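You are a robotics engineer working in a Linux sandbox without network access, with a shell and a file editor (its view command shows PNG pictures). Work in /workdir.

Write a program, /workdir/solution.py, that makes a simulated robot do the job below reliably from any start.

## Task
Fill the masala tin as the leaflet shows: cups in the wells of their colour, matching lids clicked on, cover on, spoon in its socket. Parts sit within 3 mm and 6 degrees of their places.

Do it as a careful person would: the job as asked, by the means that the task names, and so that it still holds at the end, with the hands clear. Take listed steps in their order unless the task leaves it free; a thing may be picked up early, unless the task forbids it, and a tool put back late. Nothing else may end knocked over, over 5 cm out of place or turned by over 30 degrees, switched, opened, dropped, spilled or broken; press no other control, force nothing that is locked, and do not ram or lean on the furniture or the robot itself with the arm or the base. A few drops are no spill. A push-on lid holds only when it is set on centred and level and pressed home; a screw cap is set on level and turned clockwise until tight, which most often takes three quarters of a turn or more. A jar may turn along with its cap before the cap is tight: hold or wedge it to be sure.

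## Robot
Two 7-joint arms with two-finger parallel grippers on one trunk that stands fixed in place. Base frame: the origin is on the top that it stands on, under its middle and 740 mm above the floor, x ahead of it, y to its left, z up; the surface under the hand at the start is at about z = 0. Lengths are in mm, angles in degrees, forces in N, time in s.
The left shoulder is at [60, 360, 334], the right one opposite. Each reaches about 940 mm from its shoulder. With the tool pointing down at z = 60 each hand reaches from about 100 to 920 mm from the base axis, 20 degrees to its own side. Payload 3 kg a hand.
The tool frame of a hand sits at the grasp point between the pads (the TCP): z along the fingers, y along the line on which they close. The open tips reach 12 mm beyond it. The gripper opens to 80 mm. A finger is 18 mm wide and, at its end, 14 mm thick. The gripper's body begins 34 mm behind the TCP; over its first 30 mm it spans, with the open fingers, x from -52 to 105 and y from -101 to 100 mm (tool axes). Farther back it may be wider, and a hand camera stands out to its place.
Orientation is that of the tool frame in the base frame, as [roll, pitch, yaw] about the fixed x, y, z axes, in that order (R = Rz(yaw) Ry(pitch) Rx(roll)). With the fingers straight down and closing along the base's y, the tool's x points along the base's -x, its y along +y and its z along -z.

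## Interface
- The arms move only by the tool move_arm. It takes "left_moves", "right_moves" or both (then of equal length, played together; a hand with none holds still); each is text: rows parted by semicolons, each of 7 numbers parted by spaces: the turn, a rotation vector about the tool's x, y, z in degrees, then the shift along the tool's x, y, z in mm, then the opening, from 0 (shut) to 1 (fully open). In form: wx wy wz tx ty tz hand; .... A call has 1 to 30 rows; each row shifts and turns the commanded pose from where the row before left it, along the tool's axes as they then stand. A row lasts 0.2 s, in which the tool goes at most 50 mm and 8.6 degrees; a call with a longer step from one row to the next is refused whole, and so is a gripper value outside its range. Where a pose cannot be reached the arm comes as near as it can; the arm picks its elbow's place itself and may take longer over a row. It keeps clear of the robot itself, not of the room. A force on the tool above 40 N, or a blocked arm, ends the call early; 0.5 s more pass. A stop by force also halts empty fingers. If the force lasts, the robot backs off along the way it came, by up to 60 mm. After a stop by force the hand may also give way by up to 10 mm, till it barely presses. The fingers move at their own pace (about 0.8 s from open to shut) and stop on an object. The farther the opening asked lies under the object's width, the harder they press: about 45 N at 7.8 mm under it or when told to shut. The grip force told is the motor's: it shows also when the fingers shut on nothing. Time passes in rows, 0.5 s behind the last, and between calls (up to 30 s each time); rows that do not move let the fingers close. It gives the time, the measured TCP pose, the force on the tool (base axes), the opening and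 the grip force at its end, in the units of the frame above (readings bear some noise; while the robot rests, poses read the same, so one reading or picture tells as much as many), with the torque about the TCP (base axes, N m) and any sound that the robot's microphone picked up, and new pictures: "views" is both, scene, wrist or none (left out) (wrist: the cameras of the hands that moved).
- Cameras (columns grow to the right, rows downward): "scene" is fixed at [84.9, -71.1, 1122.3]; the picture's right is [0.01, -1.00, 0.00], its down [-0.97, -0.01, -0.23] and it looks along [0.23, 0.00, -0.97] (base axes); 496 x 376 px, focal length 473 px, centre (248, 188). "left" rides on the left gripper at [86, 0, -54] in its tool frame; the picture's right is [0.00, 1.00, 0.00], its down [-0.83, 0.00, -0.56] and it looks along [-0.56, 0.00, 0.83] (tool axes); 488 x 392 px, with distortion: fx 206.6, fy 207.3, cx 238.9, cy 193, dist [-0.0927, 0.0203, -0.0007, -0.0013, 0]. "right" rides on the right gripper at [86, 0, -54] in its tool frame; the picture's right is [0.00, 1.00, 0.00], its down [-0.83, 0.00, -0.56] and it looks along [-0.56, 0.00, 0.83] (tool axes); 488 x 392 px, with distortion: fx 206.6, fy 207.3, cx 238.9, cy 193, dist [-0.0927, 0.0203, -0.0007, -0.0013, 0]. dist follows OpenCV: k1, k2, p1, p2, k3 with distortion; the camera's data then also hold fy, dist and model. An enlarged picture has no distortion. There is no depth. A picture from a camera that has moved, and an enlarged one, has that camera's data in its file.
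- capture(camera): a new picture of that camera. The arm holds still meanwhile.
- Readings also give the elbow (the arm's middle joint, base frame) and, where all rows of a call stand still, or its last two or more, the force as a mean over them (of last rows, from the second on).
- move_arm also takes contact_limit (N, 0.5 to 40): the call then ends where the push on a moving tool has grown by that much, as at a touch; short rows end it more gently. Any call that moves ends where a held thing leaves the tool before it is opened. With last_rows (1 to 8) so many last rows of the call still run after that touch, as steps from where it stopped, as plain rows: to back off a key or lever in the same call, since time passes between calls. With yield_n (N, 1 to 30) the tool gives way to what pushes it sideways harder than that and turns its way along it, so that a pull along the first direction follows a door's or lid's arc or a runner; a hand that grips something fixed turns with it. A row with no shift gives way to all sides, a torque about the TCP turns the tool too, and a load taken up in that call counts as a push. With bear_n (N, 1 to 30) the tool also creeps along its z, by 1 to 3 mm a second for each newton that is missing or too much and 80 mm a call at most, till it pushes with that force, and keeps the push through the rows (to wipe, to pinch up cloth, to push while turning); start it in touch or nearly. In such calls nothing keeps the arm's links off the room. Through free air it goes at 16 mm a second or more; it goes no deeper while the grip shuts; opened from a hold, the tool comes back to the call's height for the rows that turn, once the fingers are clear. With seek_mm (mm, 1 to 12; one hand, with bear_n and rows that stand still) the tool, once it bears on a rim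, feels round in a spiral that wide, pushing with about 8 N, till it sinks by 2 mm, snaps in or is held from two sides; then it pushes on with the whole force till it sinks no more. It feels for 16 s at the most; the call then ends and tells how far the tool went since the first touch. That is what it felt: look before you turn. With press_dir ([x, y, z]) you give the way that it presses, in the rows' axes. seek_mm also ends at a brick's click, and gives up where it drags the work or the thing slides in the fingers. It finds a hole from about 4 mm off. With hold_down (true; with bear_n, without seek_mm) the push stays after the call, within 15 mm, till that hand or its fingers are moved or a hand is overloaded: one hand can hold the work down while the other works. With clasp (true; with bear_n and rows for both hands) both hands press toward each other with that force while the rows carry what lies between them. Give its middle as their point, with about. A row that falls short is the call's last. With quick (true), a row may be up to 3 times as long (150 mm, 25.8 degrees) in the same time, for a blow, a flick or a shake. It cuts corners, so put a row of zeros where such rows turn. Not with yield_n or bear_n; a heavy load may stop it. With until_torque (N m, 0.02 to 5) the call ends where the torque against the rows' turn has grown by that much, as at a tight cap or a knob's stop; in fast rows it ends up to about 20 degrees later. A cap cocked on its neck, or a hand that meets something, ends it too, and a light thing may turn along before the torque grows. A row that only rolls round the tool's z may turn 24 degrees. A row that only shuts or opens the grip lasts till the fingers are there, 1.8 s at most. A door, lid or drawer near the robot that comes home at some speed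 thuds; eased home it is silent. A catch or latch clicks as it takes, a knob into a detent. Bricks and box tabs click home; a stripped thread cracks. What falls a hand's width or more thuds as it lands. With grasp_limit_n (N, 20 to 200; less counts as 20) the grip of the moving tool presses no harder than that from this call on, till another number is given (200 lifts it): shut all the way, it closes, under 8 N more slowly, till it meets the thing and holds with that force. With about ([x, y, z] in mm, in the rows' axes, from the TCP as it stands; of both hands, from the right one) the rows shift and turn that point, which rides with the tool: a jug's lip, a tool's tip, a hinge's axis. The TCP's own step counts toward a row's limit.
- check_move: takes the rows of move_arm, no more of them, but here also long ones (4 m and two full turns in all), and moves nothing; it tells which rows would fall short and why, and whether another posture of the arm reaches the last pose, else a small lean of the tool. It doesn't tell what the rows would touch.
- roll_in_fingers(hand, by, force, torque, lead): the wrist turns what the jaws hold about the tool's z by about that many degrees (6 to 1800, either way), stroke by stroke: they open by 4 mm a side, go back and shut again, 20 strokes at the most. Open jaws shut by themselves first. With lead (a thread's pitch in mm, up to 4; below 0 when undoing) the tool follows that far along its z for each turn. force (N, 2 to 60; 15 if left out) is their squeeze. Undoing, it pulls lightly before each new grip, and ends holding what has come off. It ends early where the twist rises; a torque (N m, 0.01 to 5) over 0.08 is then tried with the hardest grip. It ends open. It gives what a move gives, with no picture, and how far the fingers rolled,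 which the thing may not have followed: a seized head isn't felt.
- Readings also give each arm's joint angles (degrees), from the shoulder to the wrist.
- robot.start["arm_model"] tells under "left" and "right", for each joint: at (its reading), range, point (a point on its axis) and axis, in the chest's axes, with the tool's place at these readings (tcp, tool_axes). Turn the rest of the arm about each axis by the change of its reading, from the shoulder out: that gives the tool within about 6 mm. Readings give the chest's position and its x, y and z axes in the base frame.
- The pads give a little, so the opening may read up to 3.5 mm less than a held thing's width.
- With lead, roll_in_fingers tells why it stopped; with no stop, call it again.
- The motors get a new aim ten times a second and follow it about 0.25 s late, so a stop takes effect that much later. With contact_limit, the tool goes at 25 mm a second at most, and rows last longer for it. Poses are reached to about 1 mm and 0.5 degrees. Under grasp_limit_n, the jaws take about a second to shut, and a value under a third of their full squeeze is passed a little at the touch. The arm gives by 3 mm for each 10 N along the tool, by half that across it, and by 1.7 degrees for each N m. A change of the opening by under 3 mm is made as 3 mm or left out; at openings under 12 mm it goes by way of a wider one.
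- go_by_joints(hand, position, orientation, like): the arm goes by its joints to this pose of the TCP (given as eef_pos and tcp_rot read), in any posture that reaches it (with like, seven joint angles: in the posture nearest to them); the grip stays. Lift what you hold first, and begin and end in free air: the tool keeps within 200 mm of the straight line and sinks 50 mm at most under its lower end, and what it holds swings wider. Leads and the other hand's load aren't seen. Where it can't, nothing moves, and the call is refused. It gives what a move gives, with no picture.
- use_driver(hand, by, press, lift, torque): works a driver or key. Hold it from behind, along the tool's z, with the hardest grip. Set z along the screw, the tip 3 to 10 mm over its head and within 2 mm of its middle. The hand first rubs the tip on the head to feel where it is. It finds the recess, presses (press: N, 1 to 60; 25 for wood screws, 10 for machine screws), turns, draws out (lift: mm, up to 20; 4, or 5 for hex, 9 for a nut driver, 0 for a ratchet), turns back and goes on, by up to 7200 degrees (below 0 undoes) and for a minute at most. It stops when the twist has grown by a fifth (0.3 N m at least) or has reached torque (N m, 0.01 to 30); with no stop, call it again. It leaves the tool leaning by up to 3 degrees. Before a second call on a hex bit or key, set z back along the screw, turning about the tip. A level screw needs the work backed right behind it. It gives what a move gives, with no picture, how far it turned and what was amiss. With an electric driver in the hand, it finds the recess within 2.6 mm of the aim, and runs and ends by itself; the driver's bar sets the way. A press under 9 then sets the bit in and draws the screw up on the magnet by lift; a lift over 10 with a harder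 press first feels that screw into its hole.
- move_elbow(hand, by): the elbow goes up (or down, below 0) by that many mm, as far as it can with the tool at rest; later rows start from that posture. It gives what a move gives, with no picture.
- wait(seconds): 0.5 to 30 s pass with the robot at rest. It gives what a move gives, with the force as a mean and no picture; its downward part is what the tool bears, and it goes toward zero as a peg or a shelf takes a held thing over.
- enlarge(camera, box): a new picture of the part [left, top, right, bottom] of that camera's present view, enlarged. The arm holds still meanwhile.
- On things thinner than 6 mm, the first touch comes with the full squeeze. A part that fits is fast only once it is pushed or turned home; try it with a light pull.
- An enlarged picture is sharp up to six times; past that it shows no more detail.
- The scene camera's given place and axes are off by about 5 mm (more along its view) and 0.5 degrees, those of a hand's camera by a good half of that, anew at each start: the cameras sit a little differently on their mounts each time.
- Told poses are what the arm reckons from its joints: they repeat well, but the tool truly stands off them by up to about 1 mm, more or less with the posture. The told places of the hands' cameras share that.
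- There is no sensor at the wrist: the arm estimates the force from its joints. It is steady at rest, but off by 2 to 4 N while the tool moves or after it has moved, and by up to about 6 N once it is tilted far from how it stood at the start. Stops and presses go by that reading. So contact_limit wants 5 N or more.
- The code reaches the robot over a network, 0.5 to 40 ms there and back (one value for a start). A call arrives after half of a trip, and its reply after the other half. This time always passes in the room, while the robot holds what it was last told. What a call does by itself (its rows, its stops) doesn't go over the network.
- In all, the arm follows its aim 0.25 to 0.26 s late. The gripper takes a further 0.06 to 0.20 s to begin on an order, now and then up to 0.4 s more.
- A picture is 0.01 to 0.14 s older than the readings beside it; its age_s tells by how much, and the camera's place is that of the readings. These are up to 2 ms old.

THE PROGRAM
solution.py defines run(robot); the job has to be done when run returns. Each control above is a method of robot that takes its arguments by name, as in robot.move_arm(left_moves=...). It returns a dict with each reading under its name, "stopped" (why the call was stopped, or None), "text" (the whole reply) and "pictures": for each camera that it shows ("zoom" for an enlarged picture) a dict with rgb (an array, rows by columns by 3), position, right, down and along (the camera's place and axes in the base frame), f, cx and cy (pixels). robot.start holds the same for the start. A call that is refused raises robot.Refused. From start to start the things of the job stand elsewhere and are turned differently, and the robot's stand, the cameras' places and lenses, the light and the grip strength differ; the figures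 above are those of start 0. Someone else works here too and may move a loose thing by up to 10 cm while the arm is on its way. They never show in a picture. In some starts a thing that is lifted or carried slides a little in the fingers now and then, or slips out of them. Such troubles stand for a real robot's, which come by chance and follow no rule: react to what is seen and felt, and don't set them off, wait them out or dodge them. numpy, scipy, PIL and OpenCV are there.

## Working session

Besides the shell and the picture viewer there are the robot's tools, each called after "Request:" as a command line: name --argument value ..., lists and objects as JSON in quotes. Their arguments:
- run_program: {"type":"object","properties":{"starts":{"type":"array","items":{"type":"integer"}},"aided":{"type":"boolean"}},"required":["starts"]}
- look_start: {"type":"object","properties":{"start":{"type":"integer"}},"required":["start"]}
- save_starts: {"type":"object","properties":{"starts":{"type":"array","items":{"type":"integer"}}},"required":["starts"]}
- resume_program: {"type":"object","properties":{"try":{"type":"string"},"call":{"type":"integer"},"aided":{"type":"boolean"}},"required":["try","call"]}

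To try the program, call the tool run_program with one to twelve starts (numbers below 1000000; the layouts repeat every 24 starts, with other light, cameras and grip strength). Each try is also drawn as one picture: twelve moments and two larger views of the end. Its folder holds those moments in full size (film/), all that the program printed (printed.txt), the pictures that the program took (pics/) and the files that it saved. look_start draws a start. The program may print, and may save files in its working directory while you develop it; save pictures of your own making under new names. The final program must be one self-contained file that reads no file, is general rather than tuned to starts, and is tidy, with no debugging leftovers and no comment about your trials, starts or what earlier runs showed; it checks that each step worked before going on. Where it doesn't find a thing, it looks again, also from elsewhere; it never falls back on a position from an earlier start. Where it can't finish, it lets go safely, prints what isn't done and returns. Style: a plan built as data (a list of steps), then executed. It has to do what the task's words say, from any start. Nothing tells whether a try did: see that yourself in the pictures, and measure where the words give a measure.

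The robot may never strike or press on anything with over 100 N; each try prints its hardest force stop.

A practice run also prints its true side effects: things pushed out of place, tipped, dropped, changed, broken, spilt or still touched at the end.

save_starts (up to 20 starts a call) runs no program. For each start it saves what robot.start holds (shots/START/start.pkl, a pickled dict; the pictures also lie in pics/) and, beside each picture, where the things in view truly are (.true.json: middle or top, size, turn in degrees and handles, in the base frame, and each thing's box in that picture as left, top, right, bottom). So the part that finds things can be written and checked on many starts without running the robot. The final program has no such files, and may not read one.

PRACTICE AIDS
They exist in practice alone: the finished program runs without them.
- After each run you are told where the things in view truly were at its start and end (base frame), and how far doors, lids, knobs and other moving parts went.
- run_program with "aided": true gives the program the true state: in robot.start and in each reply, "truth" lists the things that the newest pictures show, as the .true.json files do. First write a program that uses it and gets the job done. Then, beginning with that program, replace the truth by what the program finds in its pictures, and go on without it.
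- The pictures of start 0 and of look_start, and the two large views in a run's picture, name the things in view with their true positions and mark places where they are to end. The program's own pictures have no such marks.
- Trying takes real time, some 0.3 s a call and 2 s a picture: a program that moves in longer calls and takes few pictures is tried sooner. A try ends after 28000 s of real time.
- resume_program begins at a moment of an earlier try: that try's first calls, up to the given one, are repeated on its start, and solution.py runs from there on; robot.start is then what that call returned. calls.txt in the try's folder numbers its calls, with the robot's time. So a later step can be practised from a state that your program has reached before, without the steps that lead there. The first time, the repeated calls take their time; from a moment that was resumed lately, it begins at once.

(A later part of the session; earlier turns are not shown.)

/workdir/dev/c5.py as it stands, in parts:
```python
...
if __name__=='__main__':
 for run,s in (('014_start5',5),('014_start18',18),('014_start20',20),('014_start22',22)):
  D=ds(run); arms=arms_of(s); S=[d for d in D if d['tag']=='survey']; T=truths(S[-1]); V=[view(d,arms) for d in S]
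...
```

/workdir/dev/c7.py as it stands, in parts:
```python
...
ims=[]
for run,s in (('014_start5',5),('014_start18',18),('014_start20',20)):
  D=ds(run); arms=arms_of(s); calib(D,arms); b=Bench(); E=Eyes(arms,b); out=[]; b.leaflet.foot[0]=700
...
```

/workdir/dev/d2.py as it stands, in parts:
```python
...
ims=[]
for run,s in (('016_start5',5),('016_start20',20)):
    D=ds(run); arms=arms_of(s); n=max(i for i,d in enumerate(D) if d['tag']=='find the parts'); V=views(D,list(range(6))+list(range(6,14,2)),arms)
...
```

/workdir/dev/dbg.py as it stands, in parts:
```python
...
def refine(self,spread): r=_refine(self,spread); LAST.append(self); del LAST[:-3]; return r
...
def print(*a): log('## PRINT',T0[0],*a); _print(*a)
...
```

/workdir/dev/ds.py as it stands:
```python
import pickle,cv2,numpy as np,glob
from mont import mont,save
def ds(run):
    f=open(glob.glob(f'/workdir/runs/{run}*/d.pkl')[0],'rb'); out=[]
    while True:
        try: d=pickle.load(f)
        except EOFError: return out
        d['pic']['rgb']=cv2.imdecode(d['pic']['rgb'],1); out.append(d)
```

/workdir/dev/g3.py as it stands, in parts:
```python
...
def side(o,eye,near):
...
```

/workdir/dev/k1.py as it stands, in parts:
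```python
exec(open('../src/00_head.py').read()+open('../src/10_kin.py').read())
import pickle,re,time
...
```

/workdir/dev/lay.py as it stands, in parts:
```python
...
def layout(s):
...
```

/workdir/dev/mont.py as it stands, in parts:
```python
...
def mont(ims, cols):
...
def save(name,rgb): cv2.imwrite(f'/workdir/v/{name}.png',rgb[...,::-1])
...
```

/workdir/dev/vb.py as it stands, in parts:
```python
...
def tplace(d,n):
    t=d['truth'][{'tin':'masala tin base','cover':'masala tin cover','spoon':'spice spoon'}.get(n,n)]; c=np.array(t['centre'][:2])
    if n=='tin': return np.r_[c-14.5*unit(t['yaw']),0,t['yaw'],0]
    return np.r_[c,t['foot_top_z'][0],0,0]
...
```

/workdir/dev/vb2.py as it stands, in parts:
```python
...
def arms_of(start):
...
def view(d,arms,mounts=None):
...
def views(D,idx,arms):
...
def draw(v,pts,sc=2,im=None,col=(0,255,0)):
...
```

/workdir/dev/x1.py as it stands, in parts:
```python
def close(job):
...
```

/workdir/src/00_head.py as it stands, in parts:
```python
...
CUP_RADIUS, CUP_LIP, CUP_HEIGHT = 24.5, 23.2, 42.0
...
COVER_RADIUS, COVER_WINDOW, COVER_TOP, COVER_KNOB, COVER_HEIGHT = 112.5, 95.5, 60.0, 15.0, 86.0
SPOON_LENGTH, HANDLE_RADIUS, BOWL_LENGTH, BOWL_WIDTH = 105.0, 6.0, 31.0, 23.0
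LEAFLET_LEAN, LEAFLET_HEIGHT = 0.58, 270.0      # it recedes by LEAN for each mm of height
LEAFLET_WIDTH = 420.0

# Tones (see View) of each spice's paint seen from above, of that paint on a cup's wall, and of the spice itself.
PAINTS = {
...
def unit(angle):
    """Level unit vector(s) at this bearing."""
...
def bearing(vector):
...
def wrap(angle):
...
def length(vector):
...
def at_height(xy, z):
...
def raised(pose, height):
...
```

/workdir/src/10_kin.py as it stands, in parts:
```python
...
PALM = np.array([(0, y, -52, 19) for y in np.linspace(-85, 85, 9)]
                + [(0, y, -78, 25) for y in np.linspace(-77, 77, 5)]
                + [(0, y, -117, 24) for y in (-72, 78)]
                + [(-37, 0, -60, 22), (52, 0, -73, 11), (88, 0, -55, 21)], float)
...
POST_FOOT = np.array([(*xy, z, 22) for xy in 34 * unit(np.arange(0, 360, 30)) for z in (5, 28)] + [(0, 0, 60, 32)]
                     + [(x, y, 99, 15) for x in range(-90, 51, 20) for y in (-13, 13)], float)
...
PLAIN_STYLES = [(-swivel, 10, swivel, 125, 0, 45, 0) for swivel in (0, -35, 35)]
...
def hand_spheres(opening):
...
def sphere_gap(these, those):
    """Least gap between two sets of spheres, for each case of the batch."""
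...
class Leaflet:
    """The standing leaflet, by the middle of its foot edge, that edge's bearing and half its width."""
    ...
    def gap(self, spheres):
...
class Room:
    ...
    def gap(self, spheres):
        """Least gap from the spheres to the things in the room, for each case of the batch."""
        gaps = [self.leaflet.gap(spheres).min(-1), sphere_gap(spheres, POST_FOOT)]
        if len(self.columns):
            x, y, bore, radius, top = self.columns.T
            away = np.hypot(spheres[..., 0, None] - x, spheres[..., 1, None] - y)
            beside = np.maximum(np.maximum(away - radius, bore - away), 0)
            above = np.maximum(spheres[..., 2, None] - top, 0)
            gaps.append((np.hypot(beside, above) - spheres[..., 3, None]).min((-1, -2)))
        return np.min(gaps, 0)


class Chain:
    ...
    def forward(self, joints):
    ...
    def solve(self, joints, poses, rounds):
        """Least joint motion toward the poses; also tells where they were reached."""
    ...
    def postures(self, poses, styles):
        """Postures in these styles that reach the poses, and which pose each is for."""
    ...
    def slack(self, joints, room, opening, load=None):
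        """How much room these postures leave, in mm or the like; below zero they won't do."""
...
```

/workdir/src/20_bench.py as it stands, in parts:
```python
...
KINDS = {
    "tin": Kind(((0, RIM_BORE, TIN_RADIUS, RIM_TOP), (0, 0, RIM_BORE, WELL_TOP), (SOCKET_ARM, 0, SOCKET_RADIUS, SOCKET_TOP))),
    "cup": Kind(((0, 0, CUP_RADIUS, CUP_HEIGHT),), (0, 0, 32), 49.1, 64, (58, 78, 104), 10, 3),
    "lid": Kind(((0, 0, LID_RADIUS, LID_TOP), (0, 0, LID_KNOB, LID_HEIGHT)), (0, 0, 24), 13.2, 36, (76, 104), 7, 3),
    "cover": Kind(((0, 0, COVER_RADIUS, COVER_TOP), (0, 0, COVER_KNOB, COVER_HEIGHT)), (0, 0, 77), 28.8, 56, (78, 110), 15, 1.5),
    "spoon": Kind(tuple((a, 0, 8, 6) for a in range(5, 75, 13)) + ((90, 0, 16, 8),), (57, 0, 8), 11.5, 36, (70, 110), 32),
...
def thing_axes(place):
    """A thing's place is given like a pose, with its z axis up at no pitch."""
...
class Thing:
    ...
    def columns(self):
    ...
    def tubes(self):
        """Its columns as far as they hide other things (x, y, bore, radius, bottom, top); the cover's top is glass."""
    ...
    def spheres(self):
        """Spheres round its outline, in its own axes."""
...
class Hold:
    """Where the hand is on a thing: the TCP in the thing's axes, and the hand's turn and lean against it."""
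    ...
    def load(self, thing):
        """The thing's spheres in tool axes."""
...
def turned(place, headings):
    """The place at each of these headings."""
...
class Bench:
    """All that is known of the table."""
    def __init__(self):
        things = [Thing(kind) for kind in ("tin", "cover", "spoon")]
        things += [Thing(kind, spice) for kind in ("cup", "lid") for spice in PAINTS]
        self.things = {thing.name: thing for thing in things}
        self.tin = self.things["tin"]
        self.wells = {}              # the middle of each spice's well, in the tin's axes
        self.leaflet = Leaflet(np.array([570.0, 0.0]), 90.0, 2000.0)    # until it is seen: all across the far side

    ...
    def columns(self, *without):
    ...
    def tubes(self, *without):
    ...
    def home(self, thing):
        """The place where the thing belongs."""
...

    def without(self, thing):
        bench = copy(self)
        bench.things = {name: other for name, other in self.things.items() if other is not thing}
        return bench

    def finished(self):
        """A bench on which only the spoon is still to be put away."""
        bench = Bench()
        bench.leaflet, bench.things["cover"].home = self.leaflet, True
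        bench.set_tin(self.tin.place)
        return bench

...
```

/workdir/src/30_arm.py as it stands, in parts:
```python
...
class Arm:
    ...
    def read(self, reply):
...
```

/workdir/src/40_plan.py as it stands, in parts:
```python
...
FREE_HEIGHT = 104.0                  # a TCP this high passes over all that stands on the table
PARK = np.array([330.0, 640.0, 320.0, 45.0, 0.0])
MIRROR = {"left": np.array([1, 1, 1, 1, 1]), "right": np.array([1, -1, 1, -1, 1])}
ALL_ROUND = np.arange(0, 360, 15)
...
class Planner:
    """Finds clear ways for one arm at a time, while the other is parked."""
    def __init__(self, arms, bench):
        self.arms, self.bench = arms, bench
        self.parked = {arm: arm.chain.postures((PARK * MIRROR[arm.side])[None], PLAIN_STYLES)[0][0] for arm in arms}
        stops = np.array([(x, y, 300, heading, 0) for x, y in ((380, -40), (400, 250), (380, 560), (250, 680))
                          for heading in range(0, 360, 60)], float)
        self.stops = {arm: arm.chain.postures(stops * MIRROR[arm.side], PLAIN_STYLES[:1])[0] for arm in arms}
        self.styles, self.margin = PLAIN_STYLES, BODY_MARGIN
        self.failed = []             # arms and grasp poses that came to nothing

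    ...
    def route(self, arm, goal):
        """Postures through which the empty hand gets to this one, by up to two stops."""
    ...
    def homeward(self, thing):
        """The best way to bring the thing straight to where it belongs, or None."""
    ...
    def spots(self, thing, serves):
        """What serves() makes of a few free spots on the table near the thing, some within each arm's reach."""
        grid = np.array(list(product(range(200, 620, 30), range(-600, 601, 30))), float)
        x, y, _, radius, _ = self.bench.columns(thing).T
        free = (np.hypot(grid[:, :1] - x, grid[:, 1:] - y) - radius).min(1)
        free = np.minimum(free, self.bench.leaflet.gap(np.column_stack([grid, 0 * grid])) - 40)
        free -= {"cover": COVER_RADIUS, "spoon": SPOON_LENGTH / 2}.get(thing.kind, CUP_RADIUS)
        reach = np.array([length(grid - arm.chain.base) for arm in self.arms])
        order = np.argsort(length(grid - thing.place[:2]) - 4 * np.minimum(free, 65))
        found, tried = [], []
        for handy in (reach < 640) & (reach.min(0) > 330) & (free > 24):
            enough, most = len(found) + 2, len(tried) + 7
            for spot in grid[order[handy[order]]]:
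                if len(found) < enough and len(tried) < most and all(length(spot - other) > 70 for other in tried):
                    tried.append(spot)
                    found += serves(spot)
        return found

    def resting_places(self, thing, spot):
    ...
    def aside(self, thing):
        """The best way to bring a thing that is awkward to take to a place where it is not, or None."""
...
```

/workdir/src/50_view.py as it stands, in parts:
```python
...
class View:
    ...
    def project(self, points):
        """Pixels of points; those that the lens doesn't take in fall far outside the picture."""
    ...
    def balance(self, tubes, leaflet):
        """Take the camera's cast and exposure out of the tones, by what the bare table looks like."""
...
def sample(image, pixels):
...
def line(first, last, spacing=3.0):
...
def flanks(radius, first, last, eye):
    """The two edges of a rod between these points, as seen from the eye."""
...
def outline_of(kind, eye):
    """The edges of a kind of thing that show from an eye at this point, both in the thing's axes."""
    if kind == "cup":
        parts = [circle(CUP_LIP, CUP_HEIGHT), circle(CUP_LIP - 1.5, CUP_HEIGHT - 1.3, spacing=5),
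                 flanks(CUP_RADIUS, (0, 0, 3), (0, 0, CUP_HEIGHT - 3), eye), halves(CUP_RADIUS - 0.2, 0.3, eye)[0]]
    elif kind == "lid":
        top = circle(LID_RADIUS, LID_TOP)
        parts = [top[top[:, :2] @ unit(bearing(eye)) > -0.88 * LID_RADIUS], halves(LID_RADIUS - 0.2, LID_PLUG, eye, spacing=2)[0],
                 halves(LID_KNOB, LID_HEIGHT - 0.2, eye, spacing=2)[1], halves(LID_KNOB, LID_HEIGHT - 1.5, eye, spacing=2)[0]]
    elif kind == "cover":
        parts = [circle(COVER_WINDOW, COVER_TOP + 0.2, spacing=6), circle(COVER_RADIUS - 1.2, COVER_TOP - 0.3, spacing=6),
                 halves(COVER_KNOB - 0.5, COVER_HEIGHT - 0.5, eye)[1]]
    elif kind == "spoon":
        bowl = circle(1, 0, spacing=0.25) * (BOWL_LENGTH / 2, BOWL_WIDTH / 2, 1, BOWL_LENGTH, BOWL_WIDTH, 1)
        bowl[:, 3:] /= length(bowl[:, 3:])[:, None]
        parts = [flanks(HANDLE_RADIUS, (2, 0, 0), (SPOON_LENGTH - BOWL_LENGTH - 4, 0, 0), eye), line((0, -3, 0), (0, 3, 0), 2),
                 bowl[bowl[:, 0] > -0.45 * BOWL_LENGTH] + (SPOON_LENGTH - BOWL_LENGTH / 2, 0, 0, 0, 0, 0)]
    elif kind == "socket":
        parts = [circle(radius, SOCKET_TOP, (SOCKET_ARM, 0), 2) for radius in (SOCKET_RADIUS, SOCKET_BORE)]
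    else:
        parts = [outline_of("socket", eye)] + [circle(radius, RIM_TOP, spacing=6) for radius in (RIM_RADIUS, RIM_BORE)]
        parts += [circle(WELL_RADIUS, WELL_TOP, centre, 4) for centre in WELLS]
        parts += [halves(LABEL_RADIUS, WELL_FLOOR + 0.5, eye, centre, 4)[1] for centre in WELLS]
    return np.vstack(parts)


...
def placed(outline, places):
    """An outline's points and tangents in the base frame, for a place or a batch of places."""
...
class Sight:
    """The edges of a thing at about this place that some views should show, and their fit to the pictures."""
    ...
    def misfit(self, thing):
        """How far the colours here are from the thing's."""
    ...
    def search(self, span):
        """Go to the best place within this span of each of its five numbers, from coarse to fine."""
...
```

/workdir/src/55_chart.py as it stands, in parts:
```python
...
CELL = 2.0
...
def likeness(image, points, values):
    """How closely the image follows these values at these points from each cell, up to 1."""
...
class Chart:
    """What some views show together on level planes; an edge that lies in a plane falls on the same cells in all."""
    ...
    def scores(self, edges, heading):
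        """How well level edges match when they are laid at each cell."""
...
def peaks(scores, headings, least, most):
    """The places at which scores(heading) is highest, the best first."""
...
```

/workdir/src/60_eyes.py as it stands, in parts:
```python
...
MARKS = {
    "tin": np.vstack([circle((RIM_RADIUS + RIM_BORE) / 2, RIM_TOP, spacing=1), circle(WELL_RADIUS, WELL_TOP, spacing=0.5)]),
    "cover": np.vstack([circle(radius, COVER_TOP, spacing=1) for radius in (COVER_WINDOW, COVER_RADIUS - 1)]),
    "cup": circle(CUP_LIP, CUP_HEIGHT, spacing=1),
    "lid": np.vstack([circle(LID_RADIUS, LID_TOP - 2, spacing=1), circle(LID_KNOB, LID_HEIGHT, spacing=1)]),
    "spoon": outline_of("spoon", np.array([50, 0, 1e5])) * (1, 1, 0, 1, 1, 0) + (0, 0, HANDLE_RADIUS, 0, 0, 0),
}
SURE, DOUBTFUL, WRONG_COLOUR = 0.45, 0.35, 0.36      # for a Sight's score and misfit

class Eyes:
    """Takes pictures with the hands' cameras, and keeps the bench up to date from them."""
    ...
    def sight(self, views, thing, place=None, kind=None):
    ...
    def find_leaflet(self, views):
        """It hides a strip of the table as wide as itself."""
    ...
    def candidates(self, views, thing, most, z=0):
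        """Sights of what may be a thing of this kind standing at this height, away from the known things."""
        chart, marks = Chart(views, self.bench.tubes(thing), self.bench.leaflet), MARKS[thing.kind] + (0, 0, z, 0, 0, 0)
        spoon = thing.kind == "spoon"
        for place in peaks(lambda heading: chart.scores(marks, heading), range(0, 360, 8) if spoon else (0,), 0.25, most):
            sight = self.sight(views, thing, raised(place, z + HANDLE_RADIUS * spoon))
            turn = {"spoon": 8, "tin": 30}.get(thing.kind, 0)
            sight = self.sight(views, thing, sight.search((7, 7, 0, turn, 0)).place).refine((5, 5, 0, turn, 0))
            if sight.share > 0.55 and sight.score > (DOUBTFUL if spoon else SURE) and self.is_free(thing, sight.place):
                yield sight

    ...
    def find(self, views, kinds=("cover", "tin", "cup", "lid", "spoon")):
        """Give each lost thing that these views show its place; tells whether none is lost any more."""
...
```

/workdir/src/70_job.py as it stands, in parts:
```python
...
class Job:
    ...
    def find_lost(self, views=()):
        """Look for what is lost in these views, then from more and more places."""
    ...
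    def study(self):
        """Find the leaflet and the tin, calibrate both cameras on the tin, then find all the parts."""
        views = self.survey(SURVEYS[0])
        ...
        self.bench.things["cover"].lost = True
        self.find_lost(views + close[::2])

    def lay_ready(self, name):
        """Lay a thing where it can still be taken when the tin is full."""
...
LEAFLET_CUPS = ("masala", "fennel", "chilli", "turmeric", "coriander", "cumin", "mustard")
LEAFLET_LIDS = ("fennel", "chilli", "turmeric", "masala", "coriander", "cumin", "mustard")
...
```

```bash
cd /workdir/dev; cat > d4.py <<'EOF'
from vb2 import *
D=ds('016_start20'); arms=arms_of(20)
idx=[i for i,d in enumerate(D) if d['zoom'] and 'spoon' in d['tag']]; print(idx)
ims=[]
for i in idx[:4]:
    v=views(D,[i],arms)[0]; p=D[i+1]['things']['spoon'][0] if D[i+1]['held'] is None and i!=idx[0] else D[i]['things']['spoon'][0]
    g=Sight([v],'spoon',D[i]['things']['spoon'][0]).search((12,12,0,8,0)).refine((5,5,0,8,0)); p=g.place
    print(i,D[i]['pose'],p,g.score)
    im=draw(v,placed(g.parts[0][1],p)[0],1); ims.append(im)
    G=np.stack(np.meshgrid(np.arange(-10,115,.25),np.arange(-25,25,.25)),-1); P=p[:3]+at_height(G,0)@thing_axes(p).T
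    c=sample(v.colour,v.project(P)); c=np.clip((c-c.mean((0,1)))*4+128,0,255).astype('u1')
    for a in range(0,110,10): c[:8,(a+10)*4]=255
    for a in range(-20,21,10): c[(a+25)*4,:8]=255
    ims.append(np.vstack([c,np.zeros((10,500,3),'u1')]))
save('sp',np.vstack([mont(ims[0::2],2)[:,:976],mont(ims[1::2],2)[:,:976]]))
EOF
python3 d4.py
```

```text
[15, 22, 24, 26, 28, 30, 32, 34, 36]
15 [539.9 -44.3 103.8 248.1   0. ] [574.2  -0.1   6.  241.    0. ] 0.7097219242800068
22 [551.6 438.2 103.9 584.6  44.9] [630.2 516.3   6.  224.4   0. ] 0.7519124518059936
24 [590.9 476.2 104.3 585.2  -0.1] [629.9 515.4   6.  224.2   0. ] 0.700877732413252
26 [548.5 470.  104.2 584.9  45. ] [628.6 549.    6.  225.2   0. ] 0.7722257415875453
```

View /workdir/v/sp.png

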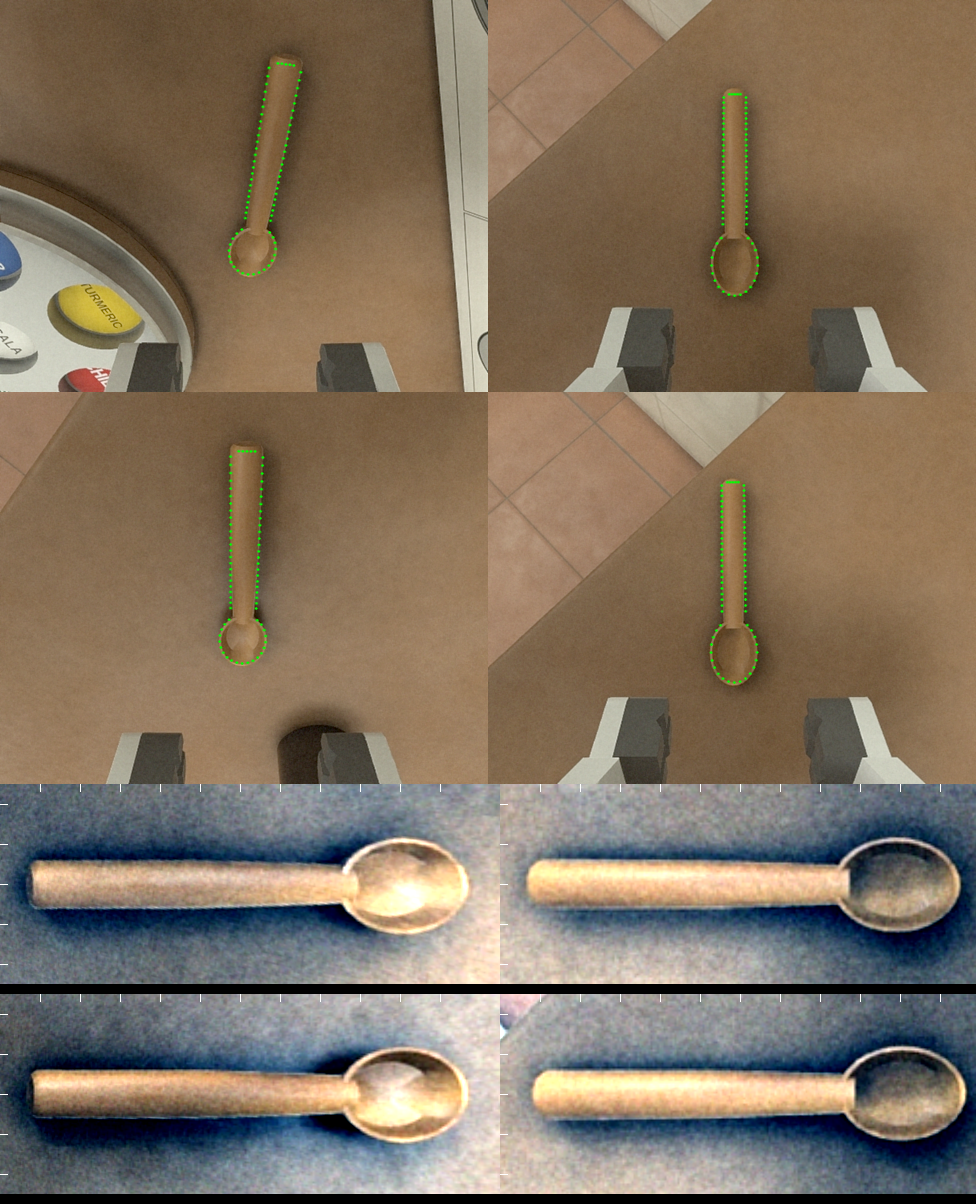

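```bash
cd /workdir; python3 - <<'EOF'
p='src/60_eyes.py'; s=open(p).read()
s=s.replace('''    "spoon": outline_of("spoon", np.array([50, 0, 1e5])) * (1, 1, 0, 1, 1, 0) + (0, 0, HANDLE_RADIUS, 0, 0, 0),
}
''','''}
# The spoon is picked out by its shape: a patch of points round it, and which of them lie on it.
SPOON_PATCH = np.array(list(product(np.arange(-13, SPOON_LENGTH + 13, CELL), np.arange(-21, 22, CELL))))
SPOON_SHAPE = 1.0 * ((np.abs(SPOON_PATCH[:, 1]) < np.interp(SPOON_PATCH[:, 0], *TAPER, left=0, right=0))
                     | (length((SPOON_PATCH - (BOWL_MIDDLE, 0)) / (BOWL_LENGTH, BOWL_WIDTH)) < 0.5))
''')
old=s[s.index("        chart, marks = Chart("):s.index("            sight = self.sight(views, thing, raised(place")]
s=s.replace(old,'''        chart, spoon = Chart(views, self.bench.tubes(thing), self.bench.leaflet), thing.kind == "spoon"
        if spoon:
            warmth = chart.warmth(z + HANDLE_RADIUS)
            places = peaks(lambda heading: likeness(warmth, SPOON_PATCH @ [unit(heading), unit(heading + 90)], SPOON_SHAPE),
                           range(0, 360, 8), 0.6, most)
        else:
            places = peaks(lambda heading: chart.scores(MARKS[thing.kind] + (0, 0, z, 0, 0, 0), heading), (0,), 0.25, most)
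        for place in places:
''')
open(p,'w').write(s)
p='src/00_head.py'; s=open(p).read()
s=s.replace('''SPOON_LENGTH, HANDLE_RADIUS, BOWL_LENGTH, BOWL_WIDTH = 105.0, 6.0, 31.0, 23.0
''','''SPOON_LENGTH, HANDLE_RADIUS, BOWL_MIDDLE, BOWL_LENGTH, BOWL_WIDTH = 105.0, 6.0, 89.5, 31.0, 23.0
TAPER = (0.0, 42.0, 75.0), (HANDLE_RADIUS, HANDLE_RADIUS, 4.3)      # along the spoon's handle: its radius
''')
open(p,'w').write(s)
p='src/50_view.py'; s=open(p).read()
old=s[s.index("        parts = [flanks(HANDLE_RADIUS, (2, 0, 0)"):s.index('    elif kind == "socket":')]
s=s.replace(old,'''        parts = [flanks(np.interp(along + 5, *TAPER), (along, 0, 0), (along + 9, 0, 0), eye) for along in range(2, 63, 12)]
        parts += [line((-1, -3, 0), (-1, 3, 0), 2), bowl[bowl[:, 0] > -0.45 * BOWL_LENGTH] + (BOWL_MIDDLE, 0, 1, 0, 0, 0)]
''')
open(p,'w').write(s)
EOF
cat > dev/d3.py <<'EOF'
from vb2 import *
import vb
for run,s in (('016_start5',5),('016_start20',20),('014_start18',18),('014_start22',22)):
    D=ds(run); arms=arms_of(s)
    if run[2]=='6': V=views(D,list(range(6))+[6,8,10,12],arms); tr=D[5]['truth']['spoon']['centre']
    else:
        S=[d for d in D if d['tag']=='survey']; V=[vb.view(d,arms) for d in S]; [v.balance([],None) for v in V]; tr=[d['truth']['spice spoon']['centre'] for d in D if 'spice spoon' in d['truth']][0]
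    b=Bench(); E=Eyes(arms,b); E.find_leaflet(V[:6]); E.find(V,("cover","tin","cup","lid")); sp=b.things['spoon']
    for W in [V,V[:6]]+([views(D,[i],arms) for i in (14,21,23)] if s==20 else []):
        print(run,tr,[(*(g.place[:2]+52*unit(g.place[3])).round().astype(int).tolist(),int(g.place[3]),round(g.score,2),round(float(g.misfit(sp)),2)) for g in E.candidates(W,sp,10)])
EOF
cd dev; python3 d3.py
```

```text
016_start5 [506.0, 68.0, 6.0] [(506, 68, 262, 0.54, 0.04), (509, 74, 77, 0.44, 0.04)]
016_start5 [506.0, 68.0, 6.0] [(506, 67, 260, 0.53, 0.06), (508, 74, 78, 0.44, 0.05)]
016_start20 [549.0, -43.0, 6.0] [(549, -41, 240, 0.52, 0.05), (542, -34, 57, 0.48, 0.22)]
016_start20 [549.0, -43.0, 6.0] [(549, -42, 241, 0.56, 0.06), (549, -41, 63, 0.46, 0.08)]
016_start20 [549.0, -43.0, 6.0] [(550, -44, 241, 0.81, 0.15)]
016_start20 [549.0, -43.0, 6.0] [(594, 481, 225, 0.77, 0.06), (594, 482, 45, 0.55, 0.09)]
016_start20 [549.0, -43.0, 6.0] [(593, 479, 224, 0.82, 0.15), (595, 481, 44, 0.51, 0.1)]
014_start18 [533.0, -102.0, 6.0] [(535, -101, 241, 0.59, 0.07), (538, -94, 60, 0.47, 0.08)]
014_start18 [533.0, -102.0, 6.0] [(535, -101, 241, 0.59, 0.07), (538, -94, 60, 0.47, 0.08)]
014_start22 [550.0, -167.0, 6.0] [(554, -171, 297, 0.52, 0.06), (554, -171, 114, 0.48, 0.08)]
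014_start22 [550.0, -167.0, 6.0] [(554, -171, 297, 0.52, 0.06), (554, -171, 114, 0.48, 0.08)]
```

```bash
cd /workdir; grep -n check_move runs/016_start20/calls.txt | cut -c1-260 | head -5; grep -B3 -A1 "no room" runs/016_start20/log.txt | head -8 | cut -c1-200; python3 - <<'EOF'
import pickle,numpy as np
s=pickle.load(open('shots/20/start.pkl','rb')); print(np.round(s['arm_model']['left']['range']).tolist())
EOF
```

```text
43:43 83.9 s check_move
58:58 107.7 s check_move
77:77 131.4 s check_move
81:81 138.2 s check_move
95:95 157.0 s check_move
      pic 21
      pic 22
    confirm spoon True 0.72 0.07 by [0.7,-0.3,0.0,0.3] err [ 0.4 -1.2  0. ] tilt 90.0 yaw 153.0
## PRINT 131.20 spoon into its socket: no room to take the spoon that way
#  take spoon left [630.4,517.0,6.0,225.1,0.0] lean 0 turn 0 h 225.15 merit 55.00 to [586.8,506.8,14.0,225.0,0.0]
--
      pic 25
      pic 26
[[-164.0, 164.0], [-99.0, 99.0], [-164.0, 164.0], [6.0, 174.0], [-164.0, 164.0], [-33.0, 179.0], [-209.0, 119.0]]
```

```bash
cd /workdir; python3 - <<'EOF'
def sub(p,a,b):
    s=open(p).read(); assert a in s,(p,a); open(p,'w').write(s.replace(a,b))
sub('src/00_head.py','LEAFLET_WIDTH = 420.0\n','LEAFLET_WIDTH = 420.0\nWALL_BEHIND, WALL_BESIDE = 270.0, 920.0         # free room behind the leaflet\'s foot, and to each side of its middle\n')
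sub('src/10_kin.py','''        gaps = [self.leaflet.gap(spheres).min(-1), sphere_gap(spheres, POST_FOOT)]
''','''        offset = spheres[..., :2] - self.leaflet.foot
        walls = np.minimum(WALL_BEHIND - offset[..., 0], WALL_BESIDE - np.abs(offset[..., 1])) - spheres[..., 3]
        gaps = [walls.min(-1), self.leaflet.gap(spheres).min(-1), sphere_gap(spheres, POST_FOOT)]
''')
sub('src/20_bench.py','''        self.leaflet = Leaflet(np.array([570.0, 0.0])''','''        self.span = None             # how far right and left the table is known to reach
        self.leaflet = Leaflet(np.array([570.0, 0.0])''')
sub('src/20_bench.py','''    def without(self, thing):''','''    def note_span(self):
        """The table reaches at least as far as things stand on it."""
        _, y, _, radius, _ = self.columns().T
        self.span = (y - radius).min(), (y + radius).max()

    def without(self, thing):''')
sub('src/20_bench.py','''        bench.leaflet, bench.things["cover"].home = self.leaflet, True''','''        bench.leaflet, bench.span, bench.things["cover"].home = self.leaflet, self.span, True''')
sub('src/40_plan.py','PARK = np.array([330.0, 640.0, 320.0, 45.0, 0.0])','PARK = np.array([340.0, 520.0, 430.0, 30.0, 0.0])')
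sub('src/40_plan.py','((380, -40), (400, 250), (380, 560), (250, 680))','((380, -40), (400, 250), (400, 500), (290, 600))')
sub('src/40_plan.py','''        grid = np.array(list(product(range(200, 620, 30), range(-600, 601, 30))), float)
''','''        size = {"cover": COVER_RADIUS, "spoon": SPOON_LENGTH / 2}.get(thing.kind, CUP_RADIUS)
        grid = np.array(list(product(range(200, 620, 30), np.arange(self.bench.span[0] + size, self.bench.span[1] - size, 30))))
''')
sub('src/40_plan.py','''        free -= {"cover": COVER_RADIUS, "spoon": SPOON_LENGTH / 2}.get(thing.kind, CUP_RADIUS)
''','''        free -= size
''')
sub('src/70_job.py','''        self.find_lost(views + close[::2])
''','''        self.find_lost(views + close[::2])
        self.bench.note_span()
''')
EOF
cat > dev/p1.py <<'EOF'
from vb2 import *
from lay import layout
np.set_printoptions(suppress=True,linewidth=200,precision=0)
ANG={'masala': 0, 'fennel': -30, 'chilli': 30, 'turmeric': 90, 'coriander': 150, 'cumin': -150, 'mustard': -90}
def setup(s):
    arms=arms_of(s); b=Bench(); T=layout(s)
    for n,t in T.items():
        c=np.array(t['centre'][:2])
        if n=='masala tin base': b.tin.place=np.r_[c-14.5*unit(t['yaw']),0,t['yaw'],0]
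        elif n=='masala tin cover': b.things['cover'].place=np.r_[c,0,0,0]
        elif n=='spice spoon': b.things['spoon'].place=np.r_[c-52*unit(-90),6,-90,0]
        elif n!='leaflet': b.things[n].place=np.r_[c,0,0,0]
    for t in b.things.values(): t.lost=False
    b.wells={k:69*unit(a)*(k!='masala') for k,a in ANG.items()}
    b.leaflet=Leaflet(np.array([618,b.tin.place[1]]),90,225); b.note_span(); P=Planner(arms,b)
    for a in arms: a.joints=P.parked[a]
    return arms,b,P
def rt(P,tr,t):
    tr.arm.opening=KINDS[t.kind].opening
    try: return len(P.route(tr.arm,tr.posture))
    except Trouble: return 'X'
if __name__=='__main__':
  for s in map(int,sys.argv[1:]):
    arms,b,P=setup(s); out=[]; t0=time.time()
    for n in [x+' cup' for x in LEAFLET_CUPS]+[x+' lid' for x in LEAFLET_LIDS]+['cover']:
        t=b.things[n]
        if t.place is None: t.home=True; t.place=b.home(t); continue
        tr=P.homeward(t)
        if tr is None:
            tr=P.aside(t)
            out.append(f'<{t.kind}{t.place[:2]}:'+('NONE>' if tr is None else f'{tr.hold.lean}{tr.arm.side[0]} m{tr.merit:.0f}/{rt(P,tr,t)}>'))
        else:
            r=rt(P,tr,t); out.append(f'{tr.merit:.0f}/{r}' if tr.merit<25 or r=='X' else '.')
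        t.home=True; t.place=b.home(t)
    print(s,f'{time.time()-t0:.0f}s',' '.join(out),flush=True)
EOF
cat > dev/p4.py <<'EOF'
from p1 import *
for s in map(int,sys.argv[1:]):
    arms,b,P=setup(s); sp=b.things['spoon']; print(s,b.tin.place,np.array(b.span),P.parked[arms[0]])
    x,y,_,r,_=b.columns(sp).T; P.bench=b.finished(); t0=time.time()
    for X in (560,470,380,290,200):
        row=[]
        for Y in np.arange(b.span[1]-50,b.span[0]+50,-90):
            free=(np.hypot(X-x,Y-y)-r).min()-52
            best=(-np.inf,0,' ')
            if np.hypot(X-b.tin.place[0],Y-b.tin.place[1])>170:
              for pl in P.resting_places(sp,np.array([X,Y])):
                tr=P.homeward(replace(sp,place=pl))
                if tr and tr.merit>best[0]: best=(tr.merit,pl[3],tr.arm.side[0])
            row.append((f'{best[0]:3.0f}{best[2]}{best[1]:<3.0f}' if np.isfinite(best[0]) else '   .   ')+('*' if free>24 else ' '))
        print(X,''.join(row))
    print(time.time()-t0)
EOF
cd dev; (python3 p4.py 20 9 > /tmp/a.txt & python3 p4.py 14 7 > /tmp/b.txt; wait); cat /tmp/a.txt /tmp/b.txt
```

```text
20 [371. -82.   0. -92.   0.] [-604.  378.] [-30. -44.  -0. 143.  -0.  80.   0.]
560  39r225  49r180* 49r135  49r135    .   *   .   *   .   * 53r135* 53r135  53r90  
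470  39r225  49r135  48r135  49r90     .       .       .     48r45   49r90   48r90  
380    .       .     28r180    .       .       .       .     30r0    31r90   29r90  
290  28r315  36r0    38r45     .       .       .       .     17r0      .       .    
200  11r0  * 32r0    32r45   12r45     .       .       .     27r45     .       .   *
28.130553483963013
9 [ 355. -220.    0.  -90.    0.] [-672.  270.] [-30. -44.  -0. 143.   0.  80.   0.]
560  49r180  50r135  50r135  50r135    .   *   .   *   .   * 53r135  53r135  53r90  
470  49r180  49r180  49r180  45r135    .       .       .     36r315  49r90   53r90  
380    .     26r180  37r180  35r135    .       .       .       .     29r90   35r90  
290    .     26r180  37r180  31r135    .       .       .       .       .     31r45  
200    .       .       .       .       .       .       .       .       .     29r0   
26.730227947235107
14 [350. 210.   0. -90.   0.] [-225.  676.] [-30. -44.   0. 143.   0.  80.   0.]
560  48l270* 48l225* 48l225    .       .       .   * 51l225* 53r135  53r135 
470  36l0    38l0    41l315  22l45     .       .     49l270  52r45   53r90  
380    .     18l45   23l0      .       .       .       .     51r0    54r90  
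290    .       .     19l45     .       .       .       .     52r180  54r90  
200    .       .   * 19l45     .       .       .     36l270  51r0    54r90  
18.64998197555542
7 [ 264.  -92.    0. -176.    0.] [-526.  384.] [-30. -44.   0. 143.  -0.  80.   0.]
560    .   *   .   *   .       .       .       .   *   .   *   .       .       .    
470    .       .       .       .       .       .       .       .       .       .    
380    .       .       .       .       .       .       .       .       .       .    
290    .       .       .   *   .       .       .       .       .       .       .    
200    .       .       .       .       .       .       .       .       .   *   .    
7.660118818283081
```

```bash
cd /workdir/dev; cat > p5.py <<'EOF'
from p1 import *
def parts(self, joints, room, opening, load=None):
        arm, hand = self.spheres(joints, opening, load)
        own, bare = arm[:, np.isin(self.part, ("base", "upper"))], hand[:, :len(hand_spheres(opening))]
        outer = np.concatenate([arm[:, self.part == "wrist"], bare], 1); limbs = arm[:, self.part != "base"]; palm = hand[:, :len(PALM)]
        return dict(own=sphere_gap(outer, own), rob=sphere_gap(np.concatenate([limbs, bare], 1), room.robot),elb=sphere_gap(palm, arm[:, self.part == "elbow"]),hand=room.gap(hand),limb=room.gap(limbs)-15,tab=(palm[..., 2] - palm[..., 3]).min(1),ends=np.minimum(joints - self.limits[:, 0], self.limits[:, 1] - joints).min(1))
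if __name__=='__main__':
    arms,b,P=setup(7); sp=b.things['spoon']; P.bench=b.finished(); home=P.bench.home(sp); hold=Hold(np.array(KINDS['spoon'].grip,float),0,45)
    for a in arms:
        room=P.room(a,sp); E=hold.hand(turned(home,ALL_ROUND)); q,w=a.chain.postures(E,PLAIN_STYLES); sl=a.chain.slack(q,room,20); pt=parts(a.chain,q,room,20)
        for k in np.unique(w):
            i=np.flatnonzero(w==k); i=i[sl[i].argmax()]
            if sl[i]>-25: print(a.side,E[k],round(sl[i]),q[i],{n:int(v[i]) for n,v in pt.items()})
EOF
python3 p5.py
```

```text
(no output)
```

```bash
cd /workdir/dev; sed -i 's/if sl\[i\]>-25:/if k%2==0:/' p5.py; python3 p5.py
```

```text
left [ 125. -101.   61.    0.  -45.] -36 [156.  45. -57. 140. -16.  25. 119.] {'own': 205, 'rob': -14, 'elb': 248, 'hand': -11, 'limb': 31, 'tab': 16, 'ends': 0}
left [ 126. -105.   61.   30.  -45.] -58 [152.  53. -57. 125.  10.  52. 119.] {'own': 208, 'rob': -35, 'elb': 234, 'hand': 2, 'limb': 77, 'tab': 16, 'ends': 0}
left [ 129. -108.   61.   60.  -45.] -43 [ 116.   40.  -28.  112.   -5.   72. -209.] {'own': 230, 'rob': -21, 'elb': 246, 'hand': 0, 'limb': 68, 'tab': 16, 'ends': 0}
left [ 133. -109.   61.   90.  -45.] -40 [  58.   43.   28.  104.  -21.   85. -172.] {'own': 243, 'rob': -17, 'elb': 253, 'hand': -11, 'limb': 44, 'tab': 16, 'ends': 37}
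left [ 137. -108.   61.  120.  -45.] -33 [  76.   38.    0.  106.   11.   80. -170.] {'own': 225, 'rob': 50, 'elb': 262, 'hand': -11, 'limb': 24, 'tab': 16, 'ends': 38}
left [ 140. -105.   61.  150.  -45.] -58 [  68.   33.    2.  116.   28.   70. -158.] {'own': 208, 'rob': 77, 'elb': 257, 'hand': -21, 'limb': 21, 'tab': 16, 'ends': 50}
left [ 141. -101.   61.  180.  -45.] -58 [  61.   27.    7.  128.   48.   56. -151.] {'own': 183, 'rob': 110, 'elb': 259, 'hand': -21, 'limb': -1, 'tab': 16, 'ends': 45}
left [140. -97.  61. 210. -45.] -58 [  55.   22.   15.  139.   76.   40. -151.] {'own': 144, 'rob': 110, 'elb': 265, 'hand': -21, 'limb': 11, 'tab': 16, 'ends': 35}
left [137. -94.  61. 240. -45.] -51 [  49.   21.   26.  143.  119.   27. -164.] {'own': 140, 'rob': 67, 'elb': 274, 'hand': -18, 'limb': 23, 'tab': 16, 'ends': 31}
left [126. -97.  61. 330. -45.] -68 [163.  56. -67. 150. -36.  -9. 119.] {'own': 170, 'rob': -45, 'elb': 245, 'hand': -13, 'limb': -5, 'tab': 16, 'ends': 0}
right [ 137. -108.   61.  120.  -45.] -33 [  75.    3.  -17.  173.  113.   44. -174.] {'own': 50, 'rob': 147, 'elb': 284, 'hand': -11, 'limb': 24, 'tab': 16, 'ends': 0}
right [ 140. -105.   61.  150.  -45.] -58 [  64.    6.  -10.  166.   77.   47. -170.] {'own': 77, 'rob': 154, 'elb': 280, 'hand': -21, 'limb': 21, 'tab': 16, 'ends': 7}
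right [ 141. -101.   61.  180.  -45.] -58 [  60.   11.   -4.  158.   49.   52. -169.] {'own': 110, 'rob': 145, 'elb': 278, 'hand': -21, 'limb': -1, 'tab': 16, 'ends': 15}
right [140. -97.  61. 210. -45.] -58 [  63.   14.   -1.  151.   26.   58. -171.] {'own': 158, 'rob': 110, 'elb': 278, 'hand': -21, 'limb': 11, 'tab': 16, 'ends': 22}
right [137. -94.  61. 240. -45.] -51 [  33.   20.   34.  147.   -5.   61. -166.] {'own': 172, 'rob': 67, 'elb': 271, 'hand': -18, 'limb': 23, 'tab': 16, 'ends': 27}
right [133. -93.  61. 270. -45.] -33 [ 116.   20.  -34.  147.    4.   61. -194.] {'own': 179, 'rob': 26, 'elb': 271, 'hand': -11, 'limb': 27, 'tab': 16, 'ends': 14}
right [129. -94.  61. 300. -45.] -25 [  48.   18.   37.  150.  -38.   63. -180.] {'own': 134, 'rob': 30, 'elb': 284, 'hand': -1, 'limb': -8, 'tab': 16, 'ends': 23}
```

```bash
cd /workdir/dev; cat > p6.py <<'EOF'
from p5 import *
arms,b,P=setup(7); c=arms[0].chain; print(c.sense,c.base,c.points,c.axes.round(2),c.at)
for pitch in (0,-15,-30,-45):
  pose=np.array([[133,-93,61,270,pitch]],float)
  seeds=np.array(PLAIN_STYLES,float); sw=bearing(pose[0,:2]-c.base); seeds[:,0]+=c.sense*sw; seeds[:,6]=wrap(c.sense*(sw-270))
  for n in (25,100):
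    q,ok=c.solve(seeds,np.repeat(pose,3,0),n); print(pitch,n,q[0],q[1],ok,c.forward(q)[0,:3,3])
EOF
python3 p6.py
```

```text
-1.0 [ 60. 360.] [[ 60. 360. 334.]
 [ 60. 360. 334.]
 [136. 344. 640.]
 [213. 322. 620.]
 [556. 225. 455.]
 [556. 225. 455.]
 [641. 200. 348.]] [[ 0.  0. -1.]
 [ 0.  1.  0.]
 [-0.  0. -1.]
 [ 0.  1. -0.]
 [-1.  0.  1.]
 [ 0.  1. -0.]
 [-0.  0.  1.]] [ 12.  14.   3. 113.  -1.  53.  16.]
0 25 [ 81.  18.   0. 144.  -0.  18.  -9.] [108.  20. -23. 144.  24.  20. -26.] [ True  True  True] [133. -93.  61.]
0 100 [ 81.  18.   0. 144.  -0.  18.  -9.] [108.  20. -23. 144.  24.  20. -26.] [ True  True  True] [133. -93.  61.]
-15 25 [ 71.  19.  10. 152.   7.  -6. -17.] [ 75.  20.  12. 150.  36.  -5. -41.] [ True  True  True] [133. -93.  61.]
-15 100 [ 71.  19.  10. 152.   7.  -6. -17.] [ 75.  20.  12. 150.  36.  -5. -41.] [ True  True  True] [133. -93.  61.]
-30 25 [ 53.  28.  26. 156.   7. -31. -24.] [ 60.  27.  18. 156.   0. -31. -16.] [ True  True  True] [133. -93.  61.]
-30 100 [ 53.  28.  26. 156.   7. -31. -24.] [ 60.  27.  18. 156.   0. -31. -16.] [ True  True  True] [133. -93.  61.]
-45 25 [ 43.  39.  32. 159.  -1. -33. -28.] [ 56.  35.  19. 159.  -7. -33. -17.] [False False False] [ 93. -41.   7.]
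-45 100 [ 41.  40.  33. 159.  -0. -33. -30.] [ 44.  39.  31. 159.  -1. -33. -27.] [False False False] [ 91. -42.   8.]
```

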